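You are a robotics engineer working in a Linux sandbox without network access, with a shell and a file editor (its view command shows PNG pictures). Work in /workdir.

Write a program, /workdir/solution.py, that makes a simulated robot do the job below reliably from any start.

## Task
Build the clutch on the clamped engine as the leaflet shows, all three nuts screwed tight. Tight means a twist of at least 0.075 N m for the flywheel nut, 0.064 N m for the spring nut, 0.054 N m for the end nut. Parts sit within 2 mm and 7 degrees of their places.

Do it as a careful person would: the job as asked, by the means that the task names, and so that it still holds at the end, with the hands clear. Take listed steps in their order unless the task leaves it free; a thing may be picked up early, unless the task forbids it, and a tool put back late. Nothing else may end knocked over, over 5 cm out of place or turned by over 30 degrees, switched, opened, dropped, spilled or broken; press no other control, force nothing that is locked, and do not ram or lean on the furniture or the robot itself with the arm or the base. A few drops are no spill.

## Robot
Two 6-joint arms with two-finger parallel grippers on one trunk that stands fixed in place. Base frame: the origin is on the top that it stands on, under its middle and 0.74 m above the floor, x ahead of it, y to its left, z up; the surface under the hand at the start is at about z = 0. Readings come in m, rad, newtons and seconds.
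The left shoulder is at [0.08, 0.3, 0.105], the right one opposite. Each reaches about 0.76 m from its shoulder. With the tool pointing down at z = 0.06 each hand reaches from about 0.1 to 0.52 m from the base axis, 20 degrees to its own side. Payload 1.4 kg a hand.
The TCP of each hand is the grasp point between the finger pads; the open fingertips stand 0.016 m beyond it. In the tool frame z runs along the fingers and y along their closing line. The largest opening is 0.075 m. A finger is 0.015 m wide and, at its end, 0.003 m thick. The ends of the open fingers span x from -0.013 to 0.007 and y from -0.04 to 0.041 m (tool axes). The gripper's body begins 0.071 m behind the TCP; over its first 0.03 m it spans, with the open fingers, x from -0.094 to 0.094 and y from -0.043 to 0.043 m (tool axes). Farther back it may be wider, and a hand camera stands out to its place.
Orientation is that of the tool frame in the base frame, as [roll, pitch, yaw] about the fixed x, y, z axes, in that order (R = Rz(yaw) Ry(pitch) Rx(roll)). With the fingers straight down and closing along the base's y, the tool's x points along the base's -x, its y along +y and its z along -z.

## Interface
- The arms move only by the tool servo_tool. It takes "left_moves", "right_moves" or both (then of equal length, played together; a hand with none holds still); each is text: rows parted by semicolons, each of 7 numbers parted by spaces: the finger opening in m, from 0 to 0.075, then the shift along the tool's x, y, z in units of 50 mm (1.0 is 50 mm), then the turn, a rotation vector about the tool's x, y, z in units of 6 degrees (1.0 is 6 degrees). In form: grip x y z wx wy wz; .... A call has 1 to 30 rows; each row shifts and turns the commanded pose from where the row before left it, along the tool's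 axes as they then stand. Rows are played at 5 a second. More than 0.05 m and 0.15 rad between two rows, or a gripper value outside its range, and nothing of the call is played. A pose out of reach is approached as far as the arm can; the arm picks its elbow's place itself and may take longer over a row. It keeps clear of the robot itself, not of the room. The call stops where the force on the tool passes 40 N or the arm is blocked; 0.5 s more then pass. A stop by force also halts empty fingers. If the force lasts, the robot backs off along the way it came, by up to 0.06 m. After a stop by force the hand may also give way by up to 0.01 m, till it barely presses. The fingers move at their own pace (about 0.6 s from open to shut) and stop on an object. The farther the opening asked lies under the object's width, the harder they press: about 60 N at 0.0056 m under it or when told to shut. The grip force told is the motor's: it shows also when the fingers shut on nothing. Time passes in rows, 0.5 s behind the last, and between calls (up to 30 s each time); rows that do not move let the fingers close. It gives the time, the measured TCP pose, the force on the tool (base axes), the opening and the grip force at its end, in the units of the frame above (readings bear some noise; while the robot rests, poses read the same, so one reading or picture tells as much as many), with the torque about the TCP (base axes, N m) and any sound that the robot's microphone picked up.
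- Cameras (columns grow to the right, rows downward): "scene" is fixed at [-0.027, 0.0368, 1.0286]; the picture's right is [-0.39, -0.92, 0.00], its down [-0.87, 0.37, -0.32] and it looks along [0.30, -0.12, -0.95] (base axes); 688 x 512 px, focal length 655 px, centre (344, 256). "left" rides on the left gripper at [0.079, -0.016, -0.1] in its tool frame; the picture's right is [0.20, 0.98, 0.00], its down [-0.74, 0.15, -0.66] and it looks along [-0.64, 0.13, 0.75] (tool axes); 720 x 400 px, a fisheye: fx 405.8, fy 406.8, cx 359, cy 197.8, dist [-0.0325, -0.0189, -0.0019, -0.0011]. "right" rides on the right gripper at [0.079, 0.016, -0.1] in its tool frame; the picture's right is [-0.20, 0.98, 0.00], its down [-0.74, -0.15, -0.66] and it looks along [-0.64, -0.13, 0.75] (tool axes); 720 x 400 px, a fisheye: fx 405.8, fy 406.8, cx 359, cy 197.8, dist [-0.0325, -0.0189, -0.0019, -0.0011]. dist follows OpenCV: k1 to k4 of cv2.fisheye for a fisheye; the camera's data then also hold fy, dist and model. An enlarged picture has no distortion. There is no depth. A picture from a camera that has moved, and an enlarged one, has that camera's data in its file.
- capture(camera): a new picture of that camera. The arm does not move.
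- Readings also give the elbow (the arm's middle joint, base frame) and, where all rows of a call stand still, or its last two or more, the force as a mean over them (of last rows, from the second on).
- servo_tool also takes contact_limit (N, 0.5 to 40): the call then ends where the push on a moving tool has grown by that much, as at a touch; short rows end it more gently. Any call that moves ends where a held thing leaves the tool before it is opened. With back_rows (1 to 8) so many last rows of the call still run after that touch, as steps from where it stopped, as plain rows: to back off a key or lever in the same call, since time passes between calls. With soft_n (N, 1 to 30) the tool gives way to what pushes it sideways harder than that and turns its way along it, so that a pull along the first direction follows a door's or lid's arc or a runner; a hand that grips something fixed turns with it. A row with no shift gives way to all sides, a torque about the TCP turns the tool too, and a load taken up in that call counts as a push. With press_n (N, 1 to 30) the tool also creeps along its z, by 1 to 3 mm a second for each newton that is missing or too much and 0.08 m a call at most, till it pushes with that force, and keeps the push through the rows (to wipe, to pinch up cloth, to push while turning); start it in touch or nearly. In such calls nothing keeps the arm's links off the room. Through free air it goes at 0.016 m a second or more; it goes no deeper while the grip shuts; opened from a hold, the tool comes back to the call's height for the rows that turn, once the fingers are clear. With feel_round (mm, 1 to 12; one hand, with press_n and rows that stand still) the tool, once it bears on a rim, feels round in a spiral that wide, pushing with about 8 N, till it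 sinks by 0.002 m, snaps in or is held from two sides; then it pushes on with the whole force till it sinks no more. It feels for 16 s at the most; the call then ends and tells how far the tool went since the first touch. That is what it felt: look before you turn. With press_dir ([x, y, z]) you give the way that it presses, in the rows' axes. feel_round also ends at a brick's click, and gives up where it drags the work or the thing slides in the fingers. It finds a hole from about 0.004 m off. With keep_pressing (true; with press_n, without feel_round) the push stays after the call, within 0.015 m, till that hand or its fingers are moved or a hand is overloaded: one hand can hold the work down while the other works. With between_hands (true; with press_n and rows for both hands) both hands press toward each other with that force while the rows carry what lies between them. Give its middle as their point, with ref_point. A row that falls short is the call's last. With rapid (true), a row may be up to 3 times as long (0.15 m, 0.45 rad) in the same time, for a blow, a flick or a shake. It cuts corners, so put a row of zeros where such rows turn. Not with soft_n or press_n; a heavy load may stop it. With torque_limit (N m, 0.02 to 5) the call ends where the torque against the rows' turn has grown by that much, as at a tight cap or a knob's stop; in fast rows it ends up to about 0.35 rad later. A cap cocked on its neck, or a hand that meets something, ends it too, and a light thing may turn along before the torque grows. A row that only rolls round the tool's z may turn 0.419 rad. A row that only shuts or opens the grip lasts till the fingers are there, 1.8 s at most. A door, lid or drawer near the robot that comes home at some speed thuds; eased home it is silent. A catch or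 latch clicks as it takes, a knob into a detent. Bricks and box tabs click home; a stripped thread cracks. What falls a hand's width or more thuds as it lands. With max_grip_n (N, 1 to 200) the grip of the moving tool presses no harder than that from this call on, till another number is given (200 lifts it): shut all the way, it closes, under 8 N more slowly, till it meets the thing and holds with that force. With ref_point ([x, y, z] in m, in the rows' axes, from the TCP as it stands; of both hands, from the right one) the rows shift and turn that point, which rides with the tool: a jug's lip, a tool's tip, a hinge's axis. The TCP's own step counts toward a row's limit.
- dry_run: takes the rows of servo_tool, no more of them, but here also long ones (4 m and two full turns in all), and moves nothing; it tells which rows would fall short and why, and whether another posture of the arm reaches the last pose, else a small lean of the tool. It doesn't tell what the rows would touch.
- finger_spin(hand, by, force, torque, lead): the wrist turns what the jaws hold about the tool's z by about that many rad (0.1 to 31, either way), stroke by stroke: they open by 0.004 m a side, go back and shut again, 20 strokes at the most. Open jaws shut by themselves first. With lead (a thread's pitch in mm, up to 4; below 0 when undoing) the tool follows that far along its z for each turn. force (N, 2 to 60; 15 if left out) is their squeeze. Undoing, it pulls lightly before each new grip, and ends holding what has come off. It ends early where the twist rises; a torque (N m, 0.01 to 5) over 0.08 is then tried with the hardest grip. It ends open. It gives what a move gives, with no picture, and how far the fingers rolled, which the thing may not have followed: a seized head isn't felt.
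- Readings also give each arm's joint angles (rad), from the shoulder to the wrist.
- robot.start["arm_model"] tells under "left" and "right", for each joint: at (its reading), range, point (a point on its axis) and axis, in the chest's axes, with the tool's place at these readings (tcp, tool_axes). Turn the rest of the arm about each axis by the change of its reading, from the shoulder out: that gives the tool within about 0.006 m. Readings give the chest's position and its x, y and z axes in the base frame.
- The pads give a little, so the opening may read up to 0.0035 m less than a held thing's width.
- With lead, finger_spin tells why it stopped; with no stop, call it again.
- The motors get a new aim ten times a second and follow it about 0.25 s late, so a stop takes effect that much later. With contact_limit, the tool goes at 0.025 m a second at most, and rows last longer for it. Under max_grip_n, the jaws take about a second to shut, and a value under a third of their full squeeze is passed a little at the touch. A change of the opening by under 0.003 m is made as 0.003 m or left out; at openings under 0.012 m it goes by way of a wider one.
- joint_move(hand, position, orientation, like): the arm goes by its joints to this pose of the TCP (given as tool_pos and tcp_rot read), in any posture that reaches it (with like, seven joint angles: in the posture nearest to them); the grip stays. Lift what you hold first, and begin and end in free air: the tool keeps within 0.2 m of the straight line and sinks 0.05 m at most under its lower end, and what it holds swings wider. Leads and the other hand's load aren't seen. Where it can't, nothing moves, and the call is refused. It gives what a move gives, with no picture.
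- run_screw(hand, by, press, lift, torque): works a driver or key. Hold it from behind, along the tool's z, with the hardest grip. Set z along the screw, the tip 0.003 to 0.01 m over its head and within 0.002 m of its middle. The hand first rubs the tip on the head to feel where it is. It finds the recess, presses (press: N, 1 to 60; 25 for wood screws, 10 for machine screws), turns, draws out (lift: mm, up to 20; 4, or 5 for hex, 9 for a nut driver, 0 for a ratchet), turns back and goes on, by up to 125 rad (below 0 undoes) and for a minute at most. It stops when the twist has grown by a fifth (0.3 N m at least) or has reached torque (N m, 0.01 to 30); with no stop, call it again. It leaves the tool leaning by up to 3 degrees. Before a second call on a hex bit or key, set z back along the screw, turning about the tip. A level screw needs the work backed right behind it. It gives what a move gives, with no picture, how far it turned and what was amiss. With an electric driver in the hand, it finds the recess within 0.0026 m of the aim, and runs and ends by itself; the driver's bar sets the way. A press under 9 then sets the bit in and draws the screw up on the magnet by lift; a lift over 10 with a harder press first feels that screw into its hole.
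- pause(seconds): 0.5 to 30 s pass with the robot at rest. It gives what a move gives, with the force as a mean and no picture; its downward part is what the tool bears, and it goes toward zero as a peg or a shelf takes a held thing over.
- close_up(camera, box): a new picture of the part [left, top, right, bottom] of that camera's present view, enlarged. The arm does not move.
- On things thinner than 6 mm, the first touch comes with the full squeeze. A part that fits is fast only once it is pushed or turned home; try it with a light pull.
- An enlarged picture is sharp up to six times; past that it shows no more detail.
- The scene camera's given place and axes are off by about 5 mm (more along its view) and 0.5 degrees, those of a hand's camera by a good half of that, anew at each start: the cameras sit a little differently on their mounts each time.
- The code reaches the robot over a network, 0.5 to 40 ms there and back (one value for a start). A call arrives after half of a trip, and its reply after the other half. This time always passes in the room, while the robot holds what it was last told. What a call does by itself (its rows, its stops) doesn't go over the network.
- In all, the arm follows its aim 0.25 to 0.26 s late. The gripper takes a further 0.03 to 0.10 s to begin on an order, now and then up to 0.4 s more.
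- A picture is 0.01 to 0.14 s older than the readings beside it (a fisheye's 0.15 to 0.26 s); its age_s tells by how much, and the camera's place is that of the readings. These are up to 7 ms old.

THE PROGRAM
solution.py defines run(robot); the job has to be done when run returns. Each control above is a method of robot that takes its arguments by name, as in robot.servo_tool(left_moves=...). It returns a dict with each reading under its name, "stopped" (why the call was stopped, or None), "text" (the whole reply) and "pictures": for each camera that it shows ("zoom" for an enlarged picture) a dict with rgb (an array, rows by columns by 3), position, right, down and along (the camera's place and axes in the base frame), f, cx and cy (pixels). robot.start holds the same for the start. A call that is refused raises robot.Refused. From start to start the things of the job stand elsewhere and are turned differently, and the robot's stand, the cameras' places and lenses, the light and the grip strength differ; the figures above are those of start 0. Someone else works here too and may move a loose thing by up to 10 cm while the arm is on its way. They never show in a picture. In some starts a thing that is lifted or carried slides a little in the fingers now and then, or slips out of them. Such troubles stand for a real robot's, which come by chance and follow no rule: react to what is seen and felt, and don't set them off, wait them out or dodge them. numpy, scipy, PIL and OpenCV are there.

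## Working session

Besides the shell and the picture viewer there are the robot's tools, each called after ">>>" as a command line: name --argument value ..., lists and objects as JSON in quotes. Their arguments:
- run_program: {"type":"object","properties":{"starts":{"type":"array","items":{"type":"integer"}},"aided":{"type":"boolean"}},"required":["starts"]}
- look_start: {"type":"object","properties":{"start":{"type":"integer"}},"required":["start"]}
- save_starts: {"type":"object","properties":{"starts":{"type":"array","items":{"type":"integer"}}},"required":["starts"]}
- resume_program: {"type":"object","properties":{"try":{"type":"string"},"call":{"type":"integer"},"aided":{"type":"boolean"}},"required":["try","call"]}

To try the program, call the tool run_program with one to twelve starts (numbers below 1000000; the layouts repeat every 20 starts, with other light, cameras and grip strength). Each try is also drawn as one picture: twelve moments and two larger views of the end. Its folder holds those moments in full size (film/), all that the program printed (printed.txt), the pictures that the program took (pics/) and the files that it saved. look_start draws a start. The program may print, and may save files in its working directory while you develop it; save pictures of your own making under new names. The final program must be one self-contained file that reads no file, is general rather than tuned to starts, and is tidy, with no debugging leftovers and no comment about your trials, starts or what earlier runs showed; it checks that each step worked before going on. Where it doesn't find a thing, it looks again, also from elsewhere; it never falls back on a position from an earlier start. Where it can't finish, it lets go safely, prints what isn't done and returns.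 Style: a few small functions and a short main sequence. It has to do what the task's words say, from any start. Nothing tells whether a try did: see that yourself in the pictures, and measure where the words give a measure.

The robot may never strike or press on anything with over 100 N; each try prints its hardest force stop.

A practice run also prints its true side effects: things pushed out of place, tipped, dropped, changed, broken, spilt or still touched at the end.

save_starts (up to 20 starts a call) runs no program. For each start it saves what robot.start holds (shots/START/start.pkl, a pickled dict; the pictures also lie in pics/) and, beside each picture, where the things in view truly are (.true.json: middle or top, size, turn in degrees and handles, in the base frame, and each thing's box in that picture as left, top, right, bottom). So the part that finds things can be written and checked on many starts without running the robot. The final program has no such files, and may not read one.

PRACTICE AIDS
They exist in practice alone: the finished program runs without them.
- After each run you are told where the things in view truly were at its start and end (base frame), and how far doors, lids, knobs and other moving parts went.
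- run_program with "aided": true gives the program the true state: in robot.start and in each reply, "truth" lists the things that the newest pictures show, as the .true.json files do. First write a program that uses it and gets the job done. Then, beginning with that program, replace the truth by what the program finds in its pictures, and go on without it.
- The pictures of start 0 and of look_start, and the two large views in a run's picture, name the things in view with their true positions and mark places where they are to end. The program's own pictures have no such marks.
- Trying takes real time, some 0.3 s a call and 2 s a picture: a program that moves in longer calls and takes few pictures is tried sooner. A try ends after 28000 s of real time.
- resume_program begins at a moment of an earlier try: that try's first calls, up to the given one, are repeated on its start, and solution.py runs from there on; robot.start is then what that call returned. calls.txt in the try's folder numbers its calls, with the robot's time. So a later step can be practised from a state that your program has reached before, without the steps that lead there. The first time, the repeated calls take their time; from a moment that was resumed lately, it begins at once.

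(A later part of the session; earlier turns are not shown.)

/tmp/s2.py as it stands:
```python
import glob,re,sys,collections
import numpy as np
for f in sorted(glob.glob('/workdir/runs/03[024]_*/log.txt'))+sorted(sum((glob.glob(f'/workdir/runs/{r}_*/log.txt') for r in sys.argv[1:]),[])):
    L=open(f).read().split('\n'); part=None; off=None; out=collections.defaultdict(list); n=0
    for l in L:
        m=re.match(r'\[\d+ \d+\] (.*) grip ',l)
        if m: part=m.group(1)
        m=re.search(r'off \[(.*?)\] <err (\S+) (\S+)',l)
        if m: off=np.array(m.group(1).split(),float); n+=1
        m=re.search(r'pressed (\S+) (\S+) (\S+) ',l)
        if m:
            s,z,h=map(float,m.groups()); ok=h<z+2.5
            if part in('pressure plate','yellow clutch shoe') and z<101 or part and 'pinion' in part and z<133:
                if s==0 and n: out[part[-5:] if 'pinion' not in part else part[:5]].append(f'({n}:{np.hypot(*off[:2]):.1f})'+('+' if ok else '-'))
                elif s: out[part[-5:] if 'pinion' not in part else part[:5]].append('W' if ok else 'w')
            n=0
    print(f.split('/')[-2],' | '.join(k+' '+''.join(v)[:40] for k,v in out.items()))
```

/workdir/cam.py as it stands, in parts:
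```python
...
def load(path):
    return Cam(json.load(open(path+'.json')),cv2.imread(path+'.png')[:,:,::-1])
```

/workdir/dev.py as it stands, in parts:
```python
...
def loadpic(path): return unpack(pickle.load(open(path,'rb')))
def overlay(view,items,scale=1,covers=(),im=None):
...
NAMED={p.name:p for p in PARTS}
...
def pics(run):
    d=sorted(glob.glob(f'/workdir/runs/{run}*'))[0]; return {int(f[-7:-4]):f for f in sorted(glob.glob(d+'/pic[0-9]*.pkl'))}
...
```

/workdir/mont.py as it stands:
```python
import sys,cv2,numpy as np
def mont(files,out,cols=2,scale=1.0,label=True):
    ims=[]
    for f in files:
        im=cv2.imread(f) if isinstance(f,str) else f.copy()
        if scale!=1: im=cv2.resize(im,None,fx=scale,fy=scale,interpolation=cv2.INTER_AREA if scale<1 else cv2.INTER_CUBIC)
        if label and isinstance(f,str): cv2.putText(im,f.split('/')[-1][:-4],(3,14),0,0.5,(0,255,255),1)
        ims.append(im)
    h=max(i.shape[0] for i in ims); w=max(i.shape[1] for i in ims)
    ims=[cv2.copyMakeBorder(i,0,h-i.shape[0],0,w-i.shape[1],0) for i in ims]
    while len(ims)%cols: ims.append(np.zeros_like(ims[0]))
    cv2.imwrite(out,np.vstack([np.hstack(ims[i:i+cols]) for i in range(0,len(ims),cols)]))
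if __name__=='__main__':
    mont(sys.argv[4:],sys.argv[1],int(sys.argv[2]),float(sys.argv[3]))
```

>>> run_program --starts '[17,20,39,52,61,82,104]' --aided true

```text
start 17: the program ran to its end; ended at 850 s after 456 calls; force stops 0; side effects: cl shoe is still touched; picture: runs/036_start17/film.png
truly, at the start (base frame, m): brass collet middle [0.212, 0.035, 0.021], turned -50.0 degrees; blue flywheel middle [0.393, -0.203, 0.008], turned -125.0 degrees; pressure plate middle [0.226, -0.015, 0.019], turned 25.0 degrees; yellow clutch shoe middle [0.157, -0.31, 0.02], turned 55.0 degrees; clutch spring middle [0.397, 0.032, 0.005], turned -121.0 degrees; two-speed clutch bell middle [0.305, 0.148, 0.021], turned 40.0 degrees; large pinion middle [0.251, -0.276, 0.021], turned 155.0 degrees; small pinion middle [0.322, 0.01, 0.021], turned 175.0 degrees; flywheel nut middle [0.274, -0.345, 0.016], turned 27.0 degrees; spring nut middle [0.204, -0.293, 0.021], turned -70.0 degrees; end nut middle [0.26, 0.048, 0.022], turned -75.0 degrees; thick spring collar middle [0.377, 0.288, 0.016], turned -90.0 degrees; long coil spring middle [0.377, 0.238, 0.034], turned -20.0 degrees; spring cup middle [0.377, 0.338, 0.015], turned -90.0 degrees; short coil spring middle [0.329, 0.238, 0.032], turned 120.0 degrees; thin spring collar middle [0.329, 0.288, 0.013], turned -90.0 degrees
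truly, at the end (base frame, m): blue flywheel middle [0.286, -0.13, 0.094], turned -98.0 degrees; pressure plate middle [0.285, -0.13, 0.095], turned -98.0 degrees; yellow clutch shoe middle [0.286, -0.13, 0.152], turned -106.0 degrees; clutch spring middle [0.397, 0.032, 0.005], turned -121.0 degrees; two-speed clutch bell middle [0.305, 0.148, 0.021], turned 40.0 degrees; large pinion middle [0.251, -0.276, 0.021], turned 155.0 degrees; small pinion middle [0.322, 0.01, 0.021], turned 175.0 degrees; flywheel nut middle [0.285, -0.13, 0.103], turned 131.0 degrees; spring nut middle [0.204, -0.293, 0.021], turned -70.0 degrees; end nut middle [0.26, 0.048, 0.022], turned -75.0 degrees; thick spring collar middle [0.377, 0.288, 0.016], turned -90.0 degrees; long coil spring middle [0.377, 0.238, 0.034], turned -20.0 degrees; spring cup middle [0.377, 0.338, 0.015], turned -90.0 degrees; short coil spring middle [0.329, 0.238, 0.032], turned 120.0 degrees; thin spring collar middle [0.329, 0.288, 0.013], turned -90.0 degrees; spring cup middle [0.329, 0.338, 0.015], turned -90.0 degrees
ses, reach, covers, grain), guesses), key=lambda f: -f[0][0])
                       ~~~~~~~~~~~^^^^^^^^^^^^^^^^^^^^^^^^^^^^^^^^^^^^^^^^^^^^
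  File "solution.py", line 301, in best_shifts
    scale = view.scale(guesses[0][:3, 3])
                       ~~~~~~~^^^
IndexError: list index out of range

start 20: the program ran to its end; ended at 1831 s after 930 calls; force stops 0; side effects: none; picture: runs/036_start20/film.png
truly, at the start (base frame, m): brass collet middle [0.295, 0.071, 0.021], turned -65.0 degrees; blue flywheel middle [0.413, -0.06, 0.008], turned -106.0 degrees; pressure plate middle [0.295, 0.019, 0.019], turned 10.0 degrees; yellow clutch shoe middle [0.186, -0.234, 0.02], turned 26.0 degrees; clutch spring middle [0.256, 0.089, 0.005], turned -136.0 degrees; two-speed clutch bell middle [0.191, 0.039, 0.021], turned 110.0 degrees; large pinion middle [0.285, -0.249, 0.021], turned 126.0 degrees; small pinion middle [0.395, 0.019, 0.021], turned 160.0 degrees; flywheel nut middle [0.349, -0.423, 0.007], turned 171.0 degrees; spring nut middle [0.235, -0.241, 0.021], turned -99.0 degrees; end nut middle [0.345, 0.071, 0.022], turned -90.0 degrees; short coil spring middle [0.379, 0.238, 0.032], turned 120.0 degrees; thin spring collar middle [0.379, 0.288, 0.013], turned -90.0 degrees; thick spring collar middle [0.427, 0.288, 0.016], turned -90.0 degrees; long coil spring middle [0.427, 0.238, 0.034], turned -20.0 degrees; spring cup middle [0.379, 0.338, 0.015], turned -90.0 degrees
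truly, at the end (base frame, m): brass collet middle [0.335, -0.13, 0.088], turned -92.0 degrees; blue flywheel middle [0.335, -0.13, 0.094], turned -101.0 degrees; clutch spring middle [0.335, -0.13, 0.107], turned -104.0 degrees; two-speed clutch bell middle [0.335, -0.13, 0.117], turned 77.0 degrees; large pinion middle [0.335, -0.129, 0.127], turned 137.0 degrees; small pinion middle [0.335, -0.13, 0.134], turned 137.0 degrees; end nut middle [0.335, -0.13, 0.144], turned -115.0 degrees; short coil spring middle [0.379, 0.238, 0.032], turned 120.0 degrees; thin spring collar middle [0.379, 0.288, 0.013], turned -90.0 degrees; thick spring collar middle [0.427, 0.288, 0.016], turned -90.0 degrees; long coil spring middle [0.427, 0.238, 0.034], turned -20.0 degrees; spring cup middle [0.379, 0.338, 0.015], turned -90.0 degrees; spring cup middle [0.427, 0.338, 0.015], turned -90.0 degrees; spring board middle [0.355, 0.288, 0.011], turned -90.0 degrees; short coil spring middle [0.331, 0.238, 0.032], turned 50.0 degrees; thin spring collar middle [0.331, 0.288, 0.013], turned -90.0 degrees

start 39: the program ran to its end; ended at 1584 s after 816 calls; force stops 0; side effects: none; picture: runs/036_start39/film.png
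truly, at the start (base frame, m): brass collet middle [0.198, 0.059, 0.021], turned -35.0 degrees; blue flywheel middle [0.174, -0.272, 0.008], turned 61.0 degrees; pressure plate middle [0.225, 0.014, 0.019], turned 40.0 degrees; yellow clutch shoe middle [0.28, -0.224, 0.02], turned 4.0 degrees; clutch spring middle [0.419, 0.107, 0.005], turned -8.0 degrees; two-speed clutch bell middle [0.323, 0.135, 0.025], turned -99.0 degrees; large pinion middle [0.366, -0.275, 0.021], turned 104.0 degrees; small pinion middle [0.311, 0.065, 0.021], turned -170.0 degrees; flywheel nut middle [0.168, -0.065, 0.007], turned -16.0 degrees; spring nut middle [0.323, -0.25, 0.021], turned -121.0 degrees; end nut middle [0.242, 0.084, 0.022], turned -60.0 degrees; long coil spring middle [0.377, 0.288, 0.034], turned -20.0 degrees; short coil spring middle [0.329, 0.288, 0.032], turned 120.0 degrees; thick spring collar middle [0.377, 0.338, 0.016], turned -90.0 degrees; thin spring collar middle [0.329, 0.338, 0.013], turned -90.0 degrees; spring cup middle [0.377, 0.388, 0.015], turned -90.0 degrees
truly, at the end (base frame, m): blue flywheel middle [0.285, -0.08, 0.094], turned 118.0 degrees; clutch spring middle [0.284, -0.08, 0.107], turned -8.0 degrees; two-speed clutch bell middle [0.285, -0.08, 0.117], turned -120.0 degrees; large pinion middle [0.285, -0.08, 0.127], turned 121.0 degrees; small pinion middle [0.285, -0.08, 0.134], turned -180.0 degrees; end nut middle [0.285, -0.08, 0.144], turned -90.0 degrees; long coil spring middle [0.377, 0.288, 0.034], turned -20.0 degrees; short coil spring middle [0.329, 0.288, 0.032], turned 120.0 degrees; thick spring collar middle [0.377, 0.338, 0.016], turned -90.0 degrees; thin spring collar middle [0.329, 0.338, 0.013], turned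 -90.0 degrees; spring cup middle [0.377, 0.388, 0.015], turned -90.0 degrees; short coil spring middle [0.281, 0.288, 0.032], turned 50.0 degrees; spring board middle [0.305, 0.338, 0.011], turned -90.0 degrees; spring cup middle [0.329, 0.388, 0.015], turned -90.0 degrees; thin spring collar middle [0.281, 0.338, 0.013], turned -90.0 degrees; spring cup middle [0.281, 0.388, 0.015], turned -90.0 degrees

start 52: the program ran to its end; ended at 1624 s after 865 calls; force stops 0; side effects: none; picture: runs/036_start52/film.png
truly, at the start (base frame, m): brass collet middle [0.24, -0.019, 0.021], turned -65.0 degrees; blue flywheel middle [0.188, -0.299, 0.008], turned -20.0 degrees; pressure plate middle [0.24, -0.071, 0.019], turned 10.0 degrees; yellow clutch shoe middle [0.271, -0.333, 0.02], turned 62.0 degrees; clutch spring middle [0.258, 0.042, 0.005], turned -159.0 degrees; two-speed clutch bell middle [0.304, 0.078, 0.021], turned -85.0 degrees; large pinion middle [0.361, -0.288, 0.021], turned 162.0 degrees; small pinion middle [0.34, -0.07, 0.021], turned 160.0 degrees; flywheel nut middle [0.255, -0.174, 0.015], turned -165.0 degrees; spring nut middle [0.316, -0.31, 0.021], turned -63.0 degrees; end nut middle [0.29, -0.018, 0.022], turned -90.0 degrees; spring cup middle [0.377, 0.288, 0.015], turned -90.0 degrees; thick spring collar middle [0.377, 0.238, 0.016], turned -90.0 degrees; spring cup middle [0.329, 0.288, 0.015], turned -90.0 degrees; thin spring collar middle [0.329, 0.238, 0.013], turned -90.0 degrees; long coil spring middle [0.377, 0.188, 0.034], turned -20.0 degrees
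truly, at the end (base frame, m): blue flywheel middle [0.285, -0.18, 0.094], turned 43.0 degrees; two-speed clutch bell middle [0.285, -0.18, 0.117], turned -107.0 degrees; large pinion middle [0.285, -0.18, 0.127], turned -167.0 degrees; small pinion middle [0.285, -0.18, 0.134], turned 133.0 degrees; end nut middle [0.285, -0.18, 0.144], turned -106.0 degrees; spring cup middle [0.377, 0.288, 0.015], turned -90.0 degrees; thick spring collar middle [0.377, 0.238, 0.016], turned -90.0 degrees; spring cup middle [0.329, 0.288, 0.015], turned -90.0 degrees; thin spring collar middle [0.329, 0.238, 0.013], turned -90.0 degrees; long coil spring middle [0.377, 0.188, 0.034], turned -20.0 degrees; spring cup middle [0.281, 0.288, 0.015], turned -90.0 degrees; short coil spring middle [0.329, 0.188, 0.032], turned 120.0 degrees; spring board middle [0.305, 0.238, 0.011], turned -90.0 degrees; thin spring collar middle [0.281, 0.238, 0.013], turned -90.0 degrees; short coil spring middle [0.281, 0.188, 0.032], turned 50.0 degrees; spring cup middle [0.233, 0.288, 0.015], turned -90.0 degrees

start 61: the program ran to its end; ended at 2836 s after 1638 calls; force stops 0; side effects: none; picture: runs/036_start61/film.png
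truly, at the start (base frame, m): brass collet middle [0.224, 0.1, 0.021], turned -72.0 degrees; blue flywheel middle [0.421, -0.187, 0.008], turned 177.0 degrees; pressure plate middle [0.217, 0.048, 0.019], turned 3.0 degrees; yellow clutch shoe middle [0.224, -0.244, 0.02], turned 4.0 degrees; clutch spring middle [0.245, -0.079, 0.005], turned -83.0 degrees; two-speed clutch bell middle [0.192, -0.09, 0.021], turned -62.0 degrees; large pinion middle [0.31, -0.295, 0.021], turned 104.0 degrees; small pinion middle [0.316, 0.036, 0.021], turned 153.0 degrees; flywheel nut middle [0.292, -0.389, 0.007], turned -163.0 degrees; spring nut middle [0.267, -0.269, 0.021], turned -121.0 degrees; end nut middle [0.273, 0.094, 0.022], turned -97.0 degrees; thin spring collar middle [0.379, 0.288, 0.013], turned -90.0 degrees; thick spring collar middle [0.427, 0.288, 0.016], turned -90.0 degrees; short coil spring middle [0.379, 0.238, 0.032], turned 120.0 degrees; long coil spring middle [0.427, 0.238, 0.034], turned -20.0 degrees; spring cup middle [0.379, 0.338, 0.015], turned -90.0 degrees
truly, at the end (base frame, m): blue flywheel middle [0.335, -0.129, 0.094], turned -101.0 degrees; two-speed clutch bell middle [0.335, -0.13, 0.117], turned -88.0 degrees; large pinion middle [0.334, -0.13, 0.127], turned 152.0 degrees; small pinion middle [0.334, -0.13, 0.134], turned 152.0 degrees; end nut middle [0.335, -0.13, 0.144], turned -121.0 degrees; thin spring collar middle [0.379, 0.288, 0.013], turned -90.0 degrees; thick spring collar middle [0.427, 0.288, 0.016], turned -90.0 degrees; short coil spring middle [0.379, 0.238, 0.032], turned 120.0 degrees; long coil spring middle [0.427, 0.238, 0.034], turned -20.0 degrees; spring cup middle [0.379, 0.338, 0.015], turned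 -90.0 degrees; spring cup middle [0.427, 0.338, 0.015], turned -90.0 degrees; spring board middle [0.355, 0.288, 0.011], turned -90.0 degrees; thin spring collar middle [0.331, 0.288, 0.013], turned -90.0 degrees; short coil spring middle [0.331, 0.238, 0.032], turned 50.0 degrees; spring cup middle [0.331, 0.338, 0.015], turned -90.0 degrees; thick spring collar middle [0.283, 0.288, 0.016], turned -90.0 degrees

start 82: the program ran to its end; ended at 1584 s after 808 calls; force stops 0; side effects: none; picture: runs/036_start82/film.png
truly, at the start (base frame, m): brass collet middle [0.172, -0.039, 0.021], turned -38.0 degrees; blue flywheel middle [0.356, -0.201, 0.013], turned 156.0 degrees; pressure plate middle [0.196, -0.086, 0.019], turned 37.0 degrees; yellow clutch shoe middle [0.331, -0.347, 0.02], turned 60.0 degrees; clutch spring middle [0.286, -0.227, 0.005], turned 69.0 degrees; two-speed clutch bell middle [0.303, 0.13, 0.021], turned -145.0 degrees; large pinion middle [0.422, -0.305, 0.021], turned 160.0 degrees; small pinion middle [0.285, -0.041, 0.021], turned -173.0 degrees; flywheel nut middle [0.367, -0.086, 0.015], turned 80.0 degrees; spring nut middle [0.376, -0.326, 0.021], turned -65.0 degrees; end nut middle [0.217, -0.017, 0.022], turned -63.0 degrees; short coil spring middle [0.379, 0.238, 0.032], turned 120.0 degrees; thin spring collar middle [0.379, 0.288, 0.013], turned -90.0 degrees; long coil spring middle [0.427, 0.238, 0.034], turned -20.0 degrees; thick spring collar middle [0.427, 0.288, 0.016], turned -90.0 degrees; spring cup middle [0.379, 0.338, 0.015], turned -90.0 degrees
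truly, at the end (base frame, m): blue flywheel middle [0.335, -0.13, 0.094], turned 121.0 degrees; two-speed clutch bell middle [0.335, -0.13, 0.117], turned -178.0 degrees; large pinion middle [0.335, -0.13, 0.127], turned -178.0 degrees; small pinion middle [0.335, -0.13, 0.134], turned -178.0 degrees; end nut middle [0.335, -0.13, 0.144], turned -91.0 degrees; short coil spring middle [0.379, 0.238, 0.032], turned 120.0 degrees; long coil spring middle [0.427, 0.238, 0.034], turned -20.0 degrees; thin spring collar middle [0.379, 0.288, 0.013], turned -90.0 degrees; thick spring collar middle [0.427, 0.288, 0.016], turned -90.0 degrees; spring cup middle [0.379, 0.338, 0.015], turned -90.0 degrees; spring cup middle [0.427, 0.338, 0.015], turned -90.0 degrees; spring board middle [0.355, 0.288, 0.011], turned -90.0 degrees; short coil spring middle [0.331, 0.238, 0.032], turned 50.0 degrees; thin spring collar middle [0.331, 0.288, 0.013], turned -90.0 degrees; spring cup middle [0.331, 0.338, 0.015], turned -90.0 degrees; long coil spring middle [0.283, 0.238, 0.034], turned -90.0 degrees

start 104: the program ran to its end; ended at 1839 s after 942 calls; force stops 0; side effects: none; picture: runs/036_start104/film.png
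truly, at the start (base frame, m): brass collet middle [0.298, 0.079, 0.021], turned -49.0 degrees; blue flywheel middle [0.283, -0.412, 0.008], turned -111.0 degrees; pressure plate middle [0.312, 0.029, 0.019], turned 26.0 degrees; yellow clutch shoe middle [0.192, -0.249, 0.02], turned 17.0 degrees; clutch spring middle [0.431, -0.072, 0.005], turned -37.0 degrees; two-speed clutch bell middle [0.145, 0.039, 0.021], turned -153.0 degrees; large pinion middle [0.287, -0.279, 0.021], turned 117.0 degrees; small pinion middle [0.408, 0.056, 0.021], turned 176.0 degrees; flywheel nut middle [0.439, -0.35, 0.007], turned -109.0 degrees; spring nut middle [0.239, -0.264, 0.021], turned -108.0 degrees; end nut middle [0.346, 0.092, 0.022], turned -74.0 degrees; short coil spring middle [0.379, 0.238, 0.032], turned 120.0 degrees; thin spring collar middle [0.379, 0.288, 0.013], turned -90.0 degrees; long coil spring middle [0.427, 0.238, 0.034], turned -20.0 degrees; thick spring collar middle [0.427, 0.288, 0.016], turned -90.0 degrees; spring cup middle [0.379, 0.338, 0.015], turned -90.0 degrees
truly, at the end (base frame, m): brass collet middle [0.335, -0.13, 0.088], turned -78.0 degrees; blue flywheel middle [0.335, -0.13, 0.094], turned -43.0 degrees; pressure plate middle [0.335, -0.13, 0.095], turned -44.0 degrees; clutch spring middle [0.335, -0.13, 0.107], turned -20.0 degrees; two-speed clutch bell middle [0.335, -0.13, 0.117], turned 167.0 degrees; large pinion middle [0.336, -0.13, 0.127], turned 167.0 degrees; small pinion middle [0.335, -0.129, 0.134], turned 167.0 degrees; end nut middle [0.335, -0.13, 0.144], turned -88.0 degrees; short coil spring middle [0.379, 0.238, 0.032], turned 120.0 degrees; thin spring collar middle [0.379, 0.288, 0.013], turned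 -90.0 degrees; long coil spring middle [0.427, 0.238, 0.034], turned -20.0 degrees; thick spring collar middle [0.427, 0.288, 0.016], turned -90.0 degrees; spring cup middle [0.379, 0.338, 0.015], turned -90.0 degrees; spring cup middle [0.427, 0.338, 0.015], turned -90.0 degrees; spring board middle [0.355, 0.288, 0.011], turned -90.0 degrees; short coil spring middle [0.331, 0.238, 0.032], turned 50.0 degrees
```

```bash
cd /workdir; W=175 ./lg 036_start17 'STATE 03' 'engine\|inspect' | cut -c1-175 | head -70
```

```text
[294 616] STATE 03 call 294 real 422 cpu 66
[296 621] pressure plate grip 0.81 lean 10 open 0.043 [0.   0.   0.04]
[307 639]   at [ 0.49  0.46  0.24 -0.21 -0.05  0.02] [0.8 0.7 0.8]
[311 644]   held 0.91 [-0.62 -0.59  0.39 -1.05  1.64  0.17] y 0.14 0.026 <err -1.3 0.7 1.2 yaw -0 z51 t2>
[316 654]   held 0.94 [ 0.01 -0.09  0.13 -0.67  1.63 -0.19] y 0.14 0.026 <err 1.0 -0.9 0.6 yaw 0 z147 t2>
[317 654]   off [ 0.47 -1.63 -0.56  0.11  0.09 -0.32] <err 0.3 -0.3 0.2 yaw 0 z147 t2>
[320 658]   off [ 0.23 -0.7   0.24  0.06 -0.1  -0.11] <err 0.3 -0.1 0.0 yaw 0 z148 t2>
[321 659]   pressed 0.0 138.9 136.7 [0.9 1.3 1.3] <err 0.6 -0.1 0.1 yaw 0 z136 t2> at [ 0.36 -0.46]
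[322 662]   pressed 0.0 105.5 106.9 [-0.4  0.2  2.6] <err -0.4 0.8 -0.7 yaw -0 z99 t27> at [ 0.35 -0.52]
[325 664]   held 0.79 [  0.31  -0.69   0.75 -24.79 -11.05  -2.21] y 0.13 0.026 <err -0.2 0.5 0.3 yaw -1 z98 t28>
[326 664]   off [  1.3   -0.34   1.07 -23.31 -14.12  -1.28] <err 0.1 0.0 0.8 yaw 0 z98 t28>
[330 670]   off [-0.23  1.25  0.01  0.02  0.48 -0.  ] <err 0.3 0.1 0.9 yaw -0 z104 t4>
[333 673]   off [ 0.1  -0.64 -0.04 -0.04 -0.06  0.1 ] <err -0.6 -0.0 0.9 yaw -1 z104 t3>
[335 675]   off [-0.52 -0.3   0.4  -0.17  0.12  0.24] <err -0.2 -0.5 0.3 yaw -1 z104 t3>
[338 678]   off [ 0.51  0.21  0.2   0.1   0.04 -0.2 ] <err 0.1 -0.5 0.1 yaw -1 z104 t3>
[341 682]   pressed 0.0 99.5 99.7 [-0.5 -0.7  2.3] <err -0.4 0.1 0.1 yaw -0 z98 t3> at [-0.23  0.35]
[342 682]   held 0.85 [-0.15 -0.12  0.06 -1.9   3.15  0.94] y 0.23 0.026 <err -0.5 0.2 0.2 yaw 1 z98 t3>
[346 685]   on shaft pressure plate 0 0.76 0.52 [   0.      0.05   94.31   -0.16    0.25 -174.99] z 94.3 <err 0.0 0.0 0.7 yaw -78 z94 t0>
[346 685]   on shaft pressure plate 0.279 0.46 0.43 [   1.17    0.64   95.24    8.41   14.64 -175.59] z 95.6 <err 0.0 0.0 2.0 yaw -80 z94 t0>
[346 685] STATE 04 call 346 real 485 cpu 73
[349 690] yellow clutch shoe grip 1.92 lean 30 open 0.043 [0.   0.   0.04]
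[361 712]   at [-0.17  0.    0.4  -0.3  -0.01  0.12] [ 2.5 -1.6  0.2]
[365 718]   held 0.89 [0.79 0.19 0.03 0.12 1.05 0.14] y 0.2 0.026 <err -0.3 -0.5 0.4 yaw 1 z53 t0>
[370 728]   held 0.85 [-0.01  0.02  0.12  0.31  0.16  0.03] y 0.19 0.026 <err -1.1 -1.1 -0.3 yaw 0 z148 t0>
[371 728]   off [ 0.55  0.65 -1.01  0.25 -0.08 -0.16] <err -0.5 -0.3 -0.2 yaw -0 z148 t0>
[372 730]   pressed 0.0 138.9 139.2 [2.4 0.7 2.3] <err -0.3 -0.3 -0.4 yaw -0 z140 t0> at [-0.14  0.76]
[373 733]   pressed 0.0 105.5 106.1 [ 0.8 -0.9  1.3] <err -0.4 0.4 -0.5 yaw 0 z106 t0> at [-0.12  1.44]
[376 735]   held 0.88 [ 0.06 -0.04  0.13 -0.87 -0.57 -0.03] y 0.23 0.026 <err -0.4 0.2 -0.5 yaw 0 z106 t0>
[377 735]   off [-0.78  0.74  1.   -0.57  0.31 -0.16] <err 0.2 -0.3 -0.1 yaw -0 z106 t0>
[380 738]   off [-0.72  0.51 -0.51  0.02  0.08  0.24] <err 0.2 0.4 0.4 yaw 0 z105 t1>
[382 740]   off [ 0.34  0.37  0.26  0.1   0.09 -0.01] <err 0.3 0.4 0.2 yaw -0 z105 t1>
[384 742]   off [0.11 0.14 0.15 0.   0.1  0.04] <err 0.1 0.2 0.0 yaw 0 z105 t1>
[385 743]   pressed 0.0 97.0 102.1 [ 0.6 -0.6  4.5] <err 0.4 -0.1 -0.5 yaw -0 z102 t0> at [0.73 1.81]
[387 750]   pressed 1.8 97.0 102.2 [ 0.1 -1.   5.8] <err -0.0 -0.3 -0.4 yaw 0 z102 t0> at [0.32 1.75]
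[389 756]   pressed 3.5 97.0 102.2 [1.1 0.  2.9] <err -0.6 -0.1 -0.4 yaw -0 z102 t1> at [0.84 1.85]
[391 758]   held 0.85 [-0.02 -0.04 -0.16 -1.24 -0.15  0.87] y 0.2 0.026 <err -0.2 0.9 -0.0 yaw 1 z148 t1>
[393 758]   on shaft blue flywheel 0 0.38 0.02 [ -0.07   0.1   91.07  -0.01   0.16 123.3 ] z 90.5 <err 0.0 0.0 4.5 yaw 40 z86 t0>
[394 758]   on shaft blue flywheel 0 0.42 0.02 [ -1.91  -2.97 141.77   0.41  -1.25 -99.72] z 169.1 <err 0.0 0.0 83.1 yaw -3 z86 t0>
[398 764]   held 0.84 [-0.03  0.05  0.03  0.95  0.32 -0.21] y 0.19 0.026 <err -0.1 -0.5 0.0 yaw 1 z149 t0>
[399 764]   off [-0.38  0.33  0.28  0.98  0.06 -0.48] <err -0.4 0.3 0.1 yaw 1 z149 t0>
[400 766]   pressed 0.0 138.9 138.7 [ 0.1 -0.3  1.5] <err -1.2 0.9 -0.9 yaw 1 z139 t0> at [-0.25 -0.07]
[401 769]   pressed 0.0 105.5 105.6 [0.2 0.7 0.9] <err -0.5 0.5 -0.0 yaw 1 z106 t0> at [ 0.43 -0.6 ]
[404 771]   held 0.88 [-0.03  0.    0.06  0.28  0.79  0.41] y 0.19 0.026 <err -0.3 0.9 0.3 yaw 1 z105 t0>
[405 771]   off [ 0.36 -0.87 -0.64  0.48  0.09  0.03] <err 0.4 0.1 0.3 yaw 1 z105 t0>
[408 775]   off [-0.37  0.67  0.28 -0.18  0.05  0.09] <err -0.4 -0.4 0.2 yaw 1 z106 t1>
[411 778]   off [-0.98 -0.16 -0.12  0.02  0.12  0.19] <err 0.0 -0.2 -0.2 yaw 1 z105 t1>
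[413 780]   off [ 0.35 -0.46  0.14 -0.14  0.04  0.26] <err 0.4 -0.4 0.0 yaw 1 z105 t1>
[416 783]   off [ 0.51 -0.37  0.15 -0.09 -0.05 -0.21] <err 0.5 -0.3 0.1 yaw 1 z105 t1>
[418 786]   pressed 0.0 97.0 102.0 [ 0.3 -2.3  5.4] <err -0.1 -0.2 -0.6 yaw 1 z102 t1> at [1.28 1.62]
[420 792]   pressed 1.8 97.0 102.1 [ 3.4 -2.4  5.9] <err -0.4 0.0 -0.5 yaw 1 z102 t1> at [1.02 1.87]
[422 798]   pressed 3.5 97.0 102.0 [ 0.6 -1.4  5. ] <err 0.0 -0.1 -0.6 yaw 1 z102 t1> at [1.41 1.66]
[424 800]   held 0.85 [ 0.06 -0.08 -0.05 -1.65 -0.61 -0.14] y 0.22 0.026 <err -0.2 0.8 0.2 yaw 0 z150 t0>
[426 800]   on shaft blue flywheel 0 0.61 0.02 [   0.66    0.35   88.66   -2.73    3.44 -105.09] z 74.5 <err -1.0 0.0 -11.5 yaw -7 z86 t0>
[431 816]   held 0.89 [-0.06  0.03 -0.2   1.31  0.18 -0.53] y 0.17 0.026 <err 0.2 -0.7 0.2 yaw 0 z148 t0>
[432 816]   off [-0.42 -1.1  -1.18  1.06 -0.04 -0.4 ] <err 0.0 -0.3 -0.4 yaw 0 z148 t0>
[435 820]   off [ 0.3  -0.42 -0.47  0.02  0.02  0.2 ] <err -0.5 -0.2 -0.7 yaw 0 z148 t1>
[436 821]   pressed 0.0 138.9 139.8 [0.3 0.8 0.9] <err -0.7 0.7 -0.8 yaw -0 z140 t1> at [0.36 0.9 ]
[437 824]   pressed 0.0 105.5 106.7 [-0.4 -0.8  0.9] <err 0.2 0.6 -0.9 yaw -0 z108 t1> at [1.54 0.43]
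[440 826]   held 0.89 [0.03 0.04 0.2  0.23 0.05 0.01] y 0.19 0.026 <err -0.7 0.7 -0.2 yaw -0 z108 t1>
[441 826]   off [-0.77  0.48  2.31  0.27  0.16 -0.08] <err -0.4 0.3 0.2 yaw -0 z108 t1>
[444 830]   off [ 0.55 -0.23 -1.46 -0.14 -0.21  0.04] <err 0.6 0.3 -0.6 yaw -0 z104 t1>
[447 833]   off [ 0.31  0.05  0.89 -0.   -0.05 -0.09] <err -0.1 0.4 -0.2 yaw -0 z106 t1>
[448 834]   pressed 0.0 97.0 101.5 [-2.   1.5  5. ] <err -0.1 -0.6 -1.1 yaw -0 z102 t1> at [ 1.16 -1.63]
[450 840]   pressed 1.8 97.0 101.4 [-0.6  1.8  3.9] <err -0.1 -0.6 -1.2 yaw -0 z102 t1> at [ 1.13 -1.64]
[452 847]   pressed 3.5 97.0 101.6 [-0.1  1.1  4.2] <err -0.6 0.4 -1.0 yaw 1 z102 t1> at [ 0.99 -1.16]
[454 849]   held 0.92 [-0.13  0.02 -0.07  0.72  0.83 -0.24] y 0.1 0.026 <err 0.1 0.0 0.1 yaw 0 z149 t1>
[456 849] Traceback (most recent call last):
  File "solution.py", line 1923, in go
    install(b,part); save_state(b,f'{i+1:02d}')
    ~~~~~~~^^^^^^^^
```

```bash
cd /workdir; grep "STATE\|TROUBLE\| grip \|^\[[0-9 ]*\] lay" runs/036_start61/log.txt | cut -c1-140; ./py /tmp/s2.py 036 | tail -7
```

```text
[72 114] brass collet grip 0.38 lean 12 open 0.03 [0.   0.   0.04]
[105 179] STATE 01 call 105 real 169 cpu 29
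[107 183] blue flywheel grip 0.65 lean 10 open 0.051 [0.   0.   0.05]
[144 238] STATE 02 call 144 real 215 cpu 35
[147 242] flywheel nut grip 0.38 lean 10 open 0.03 [0.   0.   0.05]
[161 270] lay [  22. -280.    7.] tilt 90
[168 289] flywheel nut grip 3.4 lean 33 open 0.03 [0.   0.   0.03]
[181 309] lay [  22.   -280.     10.28] tilt 15
[190 336] flywheel nut grip 0.59 lean 9 open 0.028 [0.   0.   0.05]
[317 652] STATE 03 call 317 real 444 cpu 59
[319 658] pressure plate grip 0.7 lean 10 open 0.043 [0.   0.   0.04]
[429 808] STATE 04 call 429 real 606 cpu 73
[436 812] yellow clutch shoe grip 0.64 lean 11 open 0.043 [0.   0.   0.04]
[615 1075] lay [  22.   -280.      3.11] tilt 0
[623 1099] yellow clutch shoe grip 1.0 lean 10 open 0.043 [0.   0.   0.05]
[812 1378] lay [  22.  -280.     2.5] tilt 0
[820 1397] yellow clutch shoe grip 0.88 lean 9 open 0.043 [0.   0.   0.05]
[991 1644] lay [  22.   -280.      2.51] tilt 0
[999 1663] yellow clutch shoe grip 0.68 lean 10 open 0.043 [0.   0.   0.05]
[1183 1931] lay [  22.   -280.      3.93] tilt 0
[1191 1952] yellow clutch shoe grip 0.64 lean 10 open 0.043 [0.   0.   0.05]
[1225 1994] STATE 05 call 1225 real 1564 cpu 193
[1227 1998] clutch spring grip 0.65 lean 7 open 0.034 [0.   0.   0.06]
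[1264 2054] STATE 06 call 1264 real 1591 cpu 196
[1268 2058] spring nut grip 0.37 lean 11 open 0.036 [0.   0.   0.04]
[1394 2377] STATE 07 call 1394 real 1718 cpu 200
[1406 2380] two-speed clutch bell grip 0.56 lean 10 open 0.048 [0.   0.   0.06]
[1435 2425] STATE 08 call 1435 real 1743 cpu 204
[1438 2429] large pinion grip 0.41 lean 10 open 0.041 [0.   0.   0.04]
[1472 2476] STATE 09 call 1472 real 1768 cpu 208
[1474 2479] small pinion grip 0.43 lean 10 open 0.037 [0.   0.   0.04]
[1510 2523] STATE 10 call 1510 real 1793 cpu 212
[1512 2526] end nut grip 0.37 lean 12 open 0.03 [0.   0.   0.04]
[1635 2828] STATE 11 call 1635 real 1903 cpu 215
036_start104 plate (5:1.1)+ |  shoe (5:1.0)+ | large (4:0.4)+ | small (2:0.4)+
036_start17 plate (5:0.6)+ |  shoe (4:0.2)-ww(5:0.6)-ww(3:0.3)-ww
036_start20 plate (2:0.3)+ |  shoe (5:0.7)-ww(5:1.3)-ww(3:0.3)-ww(5:0.3)+ | large (3:0.4)+ | small (5:0.5)+
036_start39 plate (1:0.5)+ |  shoe (5:0.5)+ | large (1:0.3)+ | small (3:0.3)+
036_start52 plate (4:0.1)+(2:0.4)+ |  shoe (2:0.4)+ | large (2:0.3)+ | small (5:0.1)+
036_start61 plate (2:0.3)-ww(2:0.1)-wW(3:0.2)+ |  shoe (2:0.3)-ww(2:0.3)-ww(2:0.3)-ww(2:0.4)-ww | large (1:0.5)+ | small (2:0.3)+
036_start82 plate (3:0.2)-ww(2:0.5)+ |  shoe (5:0.7)+ | large (1:0.4)+ | small (4:0.1)+
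```

```bash
cd /workdir; sed -n '/STATE 03/,/STATE 05/p' runs/036_start61/log.txt | grep "on shaft\|pressed .* 9[0-9]\.[0-9] " | cut -c1-165 | head -50; cat > /tmp/t.py <<'EOF'
import sys; sys.path.insert(0,'/workdir')
from dev import *
ims=[]
for run,n in (('036_start17',4),('036_start61',8)):
    ids=[i for i,f in pics(run).items() if (m:=pickle.load(open(f,'rb'))).get('what')=='seat' and m['call']>330 and m['name'] in ('blue flywheel','pressure plate')][:n]
    for i in ids:
        v=loadpic(pics(run)[i]); m=v.meta
        im=cv2.resize(overlay(v,[(NAMED[m['name']].shape,m['fit'])]),(360,360),interpolation=cv2.INTER_AREA); cv2.putText(im,f"{run[-2:]} c{m['call']} {m['name'][-5:]} {m['quality']:.2f}",(3,14),0,0.5,(0,255,255),1); ims.append(im)
mont(ims,'v/a.png',4)
EOF
./py /tmp/t.py
```

```text
[354 708]   pressed 0.0 97.0 100.9 [2.9 1.7 7.2] <err 0.0 1.1 -0.7 yaw 0 z100 t2> at [-0.74  0.65]
[356 714]   pressed 1.8 97.0 100.8 [1.5 0.6 5.1] <err 0.1 1.2 -0.8 yaw 0 z100 t3> at [-0.62  0.67]
[358 720]   pressed 3.5 97.0 100.7 [ 0.2 -0.2  3.2] <err 0.3 1.1 0.1 yaw -0 z100 t3> at [-0.5   0.48]
[362 722]   on shaft blue flywheel 0 0.67 0.89 [-0.19 -0.07 85.64  0.92 -0.21 76.86] z 85.5 <err 0.0 0.0 -0.5 yaw -0 z86 t0>
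[380 750]   on shaft blue flywheel 0 0.64 0.91 [-0.63 -0.01 86.52  0.93  0.07 76.46] z 85.6 <err 0.0 0.0 -0.4 yaw -1 z86 t0>
[397 769]   pressed 0.0 96.7 100.2 [2.7 0.5 5. ] <err 0.2 -0.4 -0.4 yaw -1 z98 t7> at [-0.89  0.06]
[399 776]   pressed 1.8 96.7 100.3 [4.3 2.8 4.4] <err 0.6 -0.7 -0.3 yaw -1 z98 t8> at [-0.74 -0.37]
[401 782]   pressed 3.5 96.7 96.5 [1.1 0.8 1.2] <err 0.3 -0.5 -0.1 yaw -1 z94 t8> at [0.51 0.29]
[406 784]   on shaft blue flywheel 0 0.63 0.91 [-0.59  0.21 86.25  0.97 -0.12 76.66] z 85.4 <err 0.0 0.0 -0.6 yaw -0 z86 t0>
[423 804]   pressed 0.0 96.0 97.0 [3.8 2.6 0.8] <err 0.1 0.9 -0.6 yaw -0 z97 t1> at [ 0.02 -0.13]
[424 805]   pressed 0.0 95.9 96.5 [ 1.4  0.7 -0.1] <err -0.0 0.8 -0.1 yaw -0 z96 t1> at [-0.11 -0.17]
[429 808]   on shaft pressure plate 0 0.89 0.12 [ -0.02  -0.46  94.43   0.09  -0.11 -25.31] z 94.5 <err 0.0 1.0 0.9 yaw 78 z94 t0>
[469 862]   pressed 0.0 97.0 102.3 [2.4 1.8 6.3] <err -0.0 0.3 -0.3 yaw -0 z102 t1> at [0.19 0.3 ]
[471 869]   pressed 1.8 97.0 102.3 [1.4 1.4 4.9] <err 0.5 0.0 -0.3 yaw -0 z102 t0> at [ 0.46 -0.26]
[473 875]   pressed 3.5 97.0 102.2 [1.6 1.  4.8] <err 0.3 0.5 -0.4 yaw -0 z102 t0> at [0.56 0.21]
[477 878]   on shaft blue flywheel 0 0.73 0.25 [  -0.08    0.1    85.77   -0.14   -0.18 -114.86] z 85.7 <err 0.0 0.0 -0.3 yaw -12 z86 t0>
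[491 897]   pressed 0.0 97.0 102.3 [0.4 1.2 3.4] <err 0.2 0.2 -0.3 yaw 0 z102 t1> at [0.27 0.04]
[493 903]   pressed 1.8 97.0 102.3 [1.7 1.8 5. ] <err 0.2 0.1 -0.3 yaw 0 z102 t1> at [ 0.21 -0.02]
[495 909]   pressed 3.5 97.0 101.7 [0.7 0.6 3.9] <err 0.2 0.3 -0.9 yaw 0 z102 t1> at [ 1.16 -0.35]
[499 912]   on shaft blue flywheel 0 0.75 0.82 [ -0.31  -0.09  85.39   0.3    0.1  -85.46] z 85.3 <err 1.0 0.0 -0.7 yaw 18 z86 t0>
[517 933]   pressed 0.0 97.0 102.0 [2.3 2.6 5.5] <err 0.1 -1.3 -0.6 yaw -0 z102 t0> at [-0.91  0.25]
[519 940]   pressed 1.8 97.0 102.0 [1.5 0.8 4.1] <err -0.3 -0.8 -0.6 yaw -0 z102 t1> at [-0.97  0.82]
[521 946]   pressed 3.5 97.0 101.8 [2.9 1.7 5.9] <err -0.3 -0.3 -0.8 yaw -0 z102 t1> at [-0.69  1.24]
[525 948]   on shaft blue flywheel 0 0.71 0.07 [ -0.18   0.24  85.79   0.62   0.25 -44.44] z 85.4 <err 0.0 0.0 -0.6 yaw 59 z86 t0>
[543 972]   pressed 0.0 97.0 101.8 [0.8 1.6 5.8] <err 0.7 -0.1 -0.8 yaw -1 z102 t1> at [ 0.56 -0.42]
[545 978]   pressed 1.8 97.0 102.0 [0.9 0.8 5.8] <err -0.5 0.9 -0.6 yaw -0 z102 t0> at [1.   0.47]
[547 984]   pressed 3.5 97.0 101.8 [1.1 1.4 5.1] <err -0.1 0.9 -0.8 yaw -0 z102 t0> at [1.31 0.31]
[551 986]   on shaft blue flywheel 0 0.71 0.44 [  -0.23    0.32   85.94   -0.28    0.   -100.  ] z 85.7 <err 0.0 0.0 -0.3 yaw 3 z86 t0>
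[579 1021]   pressed 0.0 97.0 101.9 [2.6 0.4 5.5] <err -0.1 0.1 -0.7 yaw 0 z102 t1> at [0.23 2.42]
[581 1027]   pressed 1.8 97.0 101.6 [3.4 0.6 5.1] <err -0.2 0.1 -1.0 yaw 0 z102 t1> at [0.13 2.46]
[583 1033]   pressed 3.5 97.0 101.6 [3.7 0.9 5.1] <err -0.2 -0.1 -1.0 yaw 0 z102 t1> at [0.08 2.25]
[587 1035]   on shaft blue flywheel 0 0.71 0.09 [ -0.27   0.22  85.98   0.36   0.47 -67.79] z 85.5 <err 0.0 0.0 -0.5 yaw 35 z86 t0>
[606 1057]   pressed 0.0 97.0 102.3 [1.7 1.6 4.5] <err -0.1 -0.0 -0.3 yaw 0 z102 t0> at [ 1.13 -1.88]
[608 1064]   pressed 1.8 97.0 102.0 [1.5 1.1 5.8] <err -0.4 0.7 -0.6 yaw 0 z102 t0> at [ 1.23 -1.14]
[610 1070]   pressed 3.5 97.0 102.0 [1.7 0.  6.4] <err -0.5 1.3 -0.6 yaw 0 z102 t1> at [ 1.45 -0.54]
[614 1072]   on shaft blue flywheel 0 0.65 0.47 [  -0.3     0.47   86.15   -0.03    0.77 -109.81] z 85.6 <err 0.0 0.0 -0.4 yaw -7 z86 t0>
[652 1142]   pressed 0.0 97.0 101.8 [1.7 1.4 7.7] <err -0.3 0.8 -0.8 yaw 0 z102 t1> at [0.18 0.79]
[654 1148]   pressed 1.8 97.0 102.0 [4.  1.5 6.4] <err -0.6 1.3 -0.6 yaw 0 z102 t1> at [0.25 1.37]
[656 1155]   pressed 3.5 97.0 101.8 [ 1.7 -0.1  5. ] <err -0.0 -0.1 -0.8 yaw 0 z102 t1> at [0.5  0.76]
[660 1157]   on shaft blue flywheel 0 0.67 0.25 [ -0.02   0.4   85.62   0.29  -0.29 158.79] z 85.5 <err 0.0 0.0 -0.5 yaw 82 z86 t0>
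[686 1191]   pressed 0.0 97.0 102.8 [-1.1 -0.4 -1.3] <err -0.6 1.6 0.2 yaw -0 z102 t0> at [-0.69  0.01]
[688 1198]   pressed 1.8 97.0 102.1 [1.7 1.4 6.6] <err 0.1 0.5 -0.5 yaw 1 z102 t0> at [-0.2  -0.47]
[690 1204]   pressed 3.5 97.0 102.4 [-0.4  0.   4.4] <err -0.4 1.1 -0.2 yaw -0 z102 t1> at [ 0.55 -0.25]
[694 1206]   on shaft blue flywheel 0 0.72 0.05 [  -0.31    0.33   86.19   -0.04   -0.09 -116.47] z 86.6 <err 0.0 0.0 0.6 yaw -13 z86 t0>
[709 1228]   pressed 0.0 97.0 101.9 [1.7 1.8 7.5] <err 0.4 -0.4 -0.7 yaw -1 z102 t0> at [-0.67 -0.04]
[711 1234]   pressed 1.8 97.0 101.8 [2.6 0.9 6.7] <err -0.3 0.2 -0.8 yaw -0 z102 t1> at [-0.95  0.84]
[713 1240]   pressed 3.5 97.0 101.8 [1.4 0.6 5.1] <err 0.4 -0.4 -0.8 yaw -0 z102 t1> at [-0.11  0.8 ]
[717 1242]   on shaft blue flywheel 0 0.66 0.23 [ -0.2    0.62  86.05   0.32   0.51 -36.12] z 85.6 <err 0.0 -1.0 -0.4 yaw 67 z86 t0>
[729 1260]   pressed 0.0 97.0 102.3 [-3.1 -1.9  1.5] <err 0.4 0.1 -0.3 yaw 0 z102 t1> at [0.96 0.67]
[731 1266]   pressed 1.8 97.0 102.4 [1.6 0.9 5.3] <err -0.5 0.3 -0.2 yaw -0 z102 t0> at [1.23 0.79]
```

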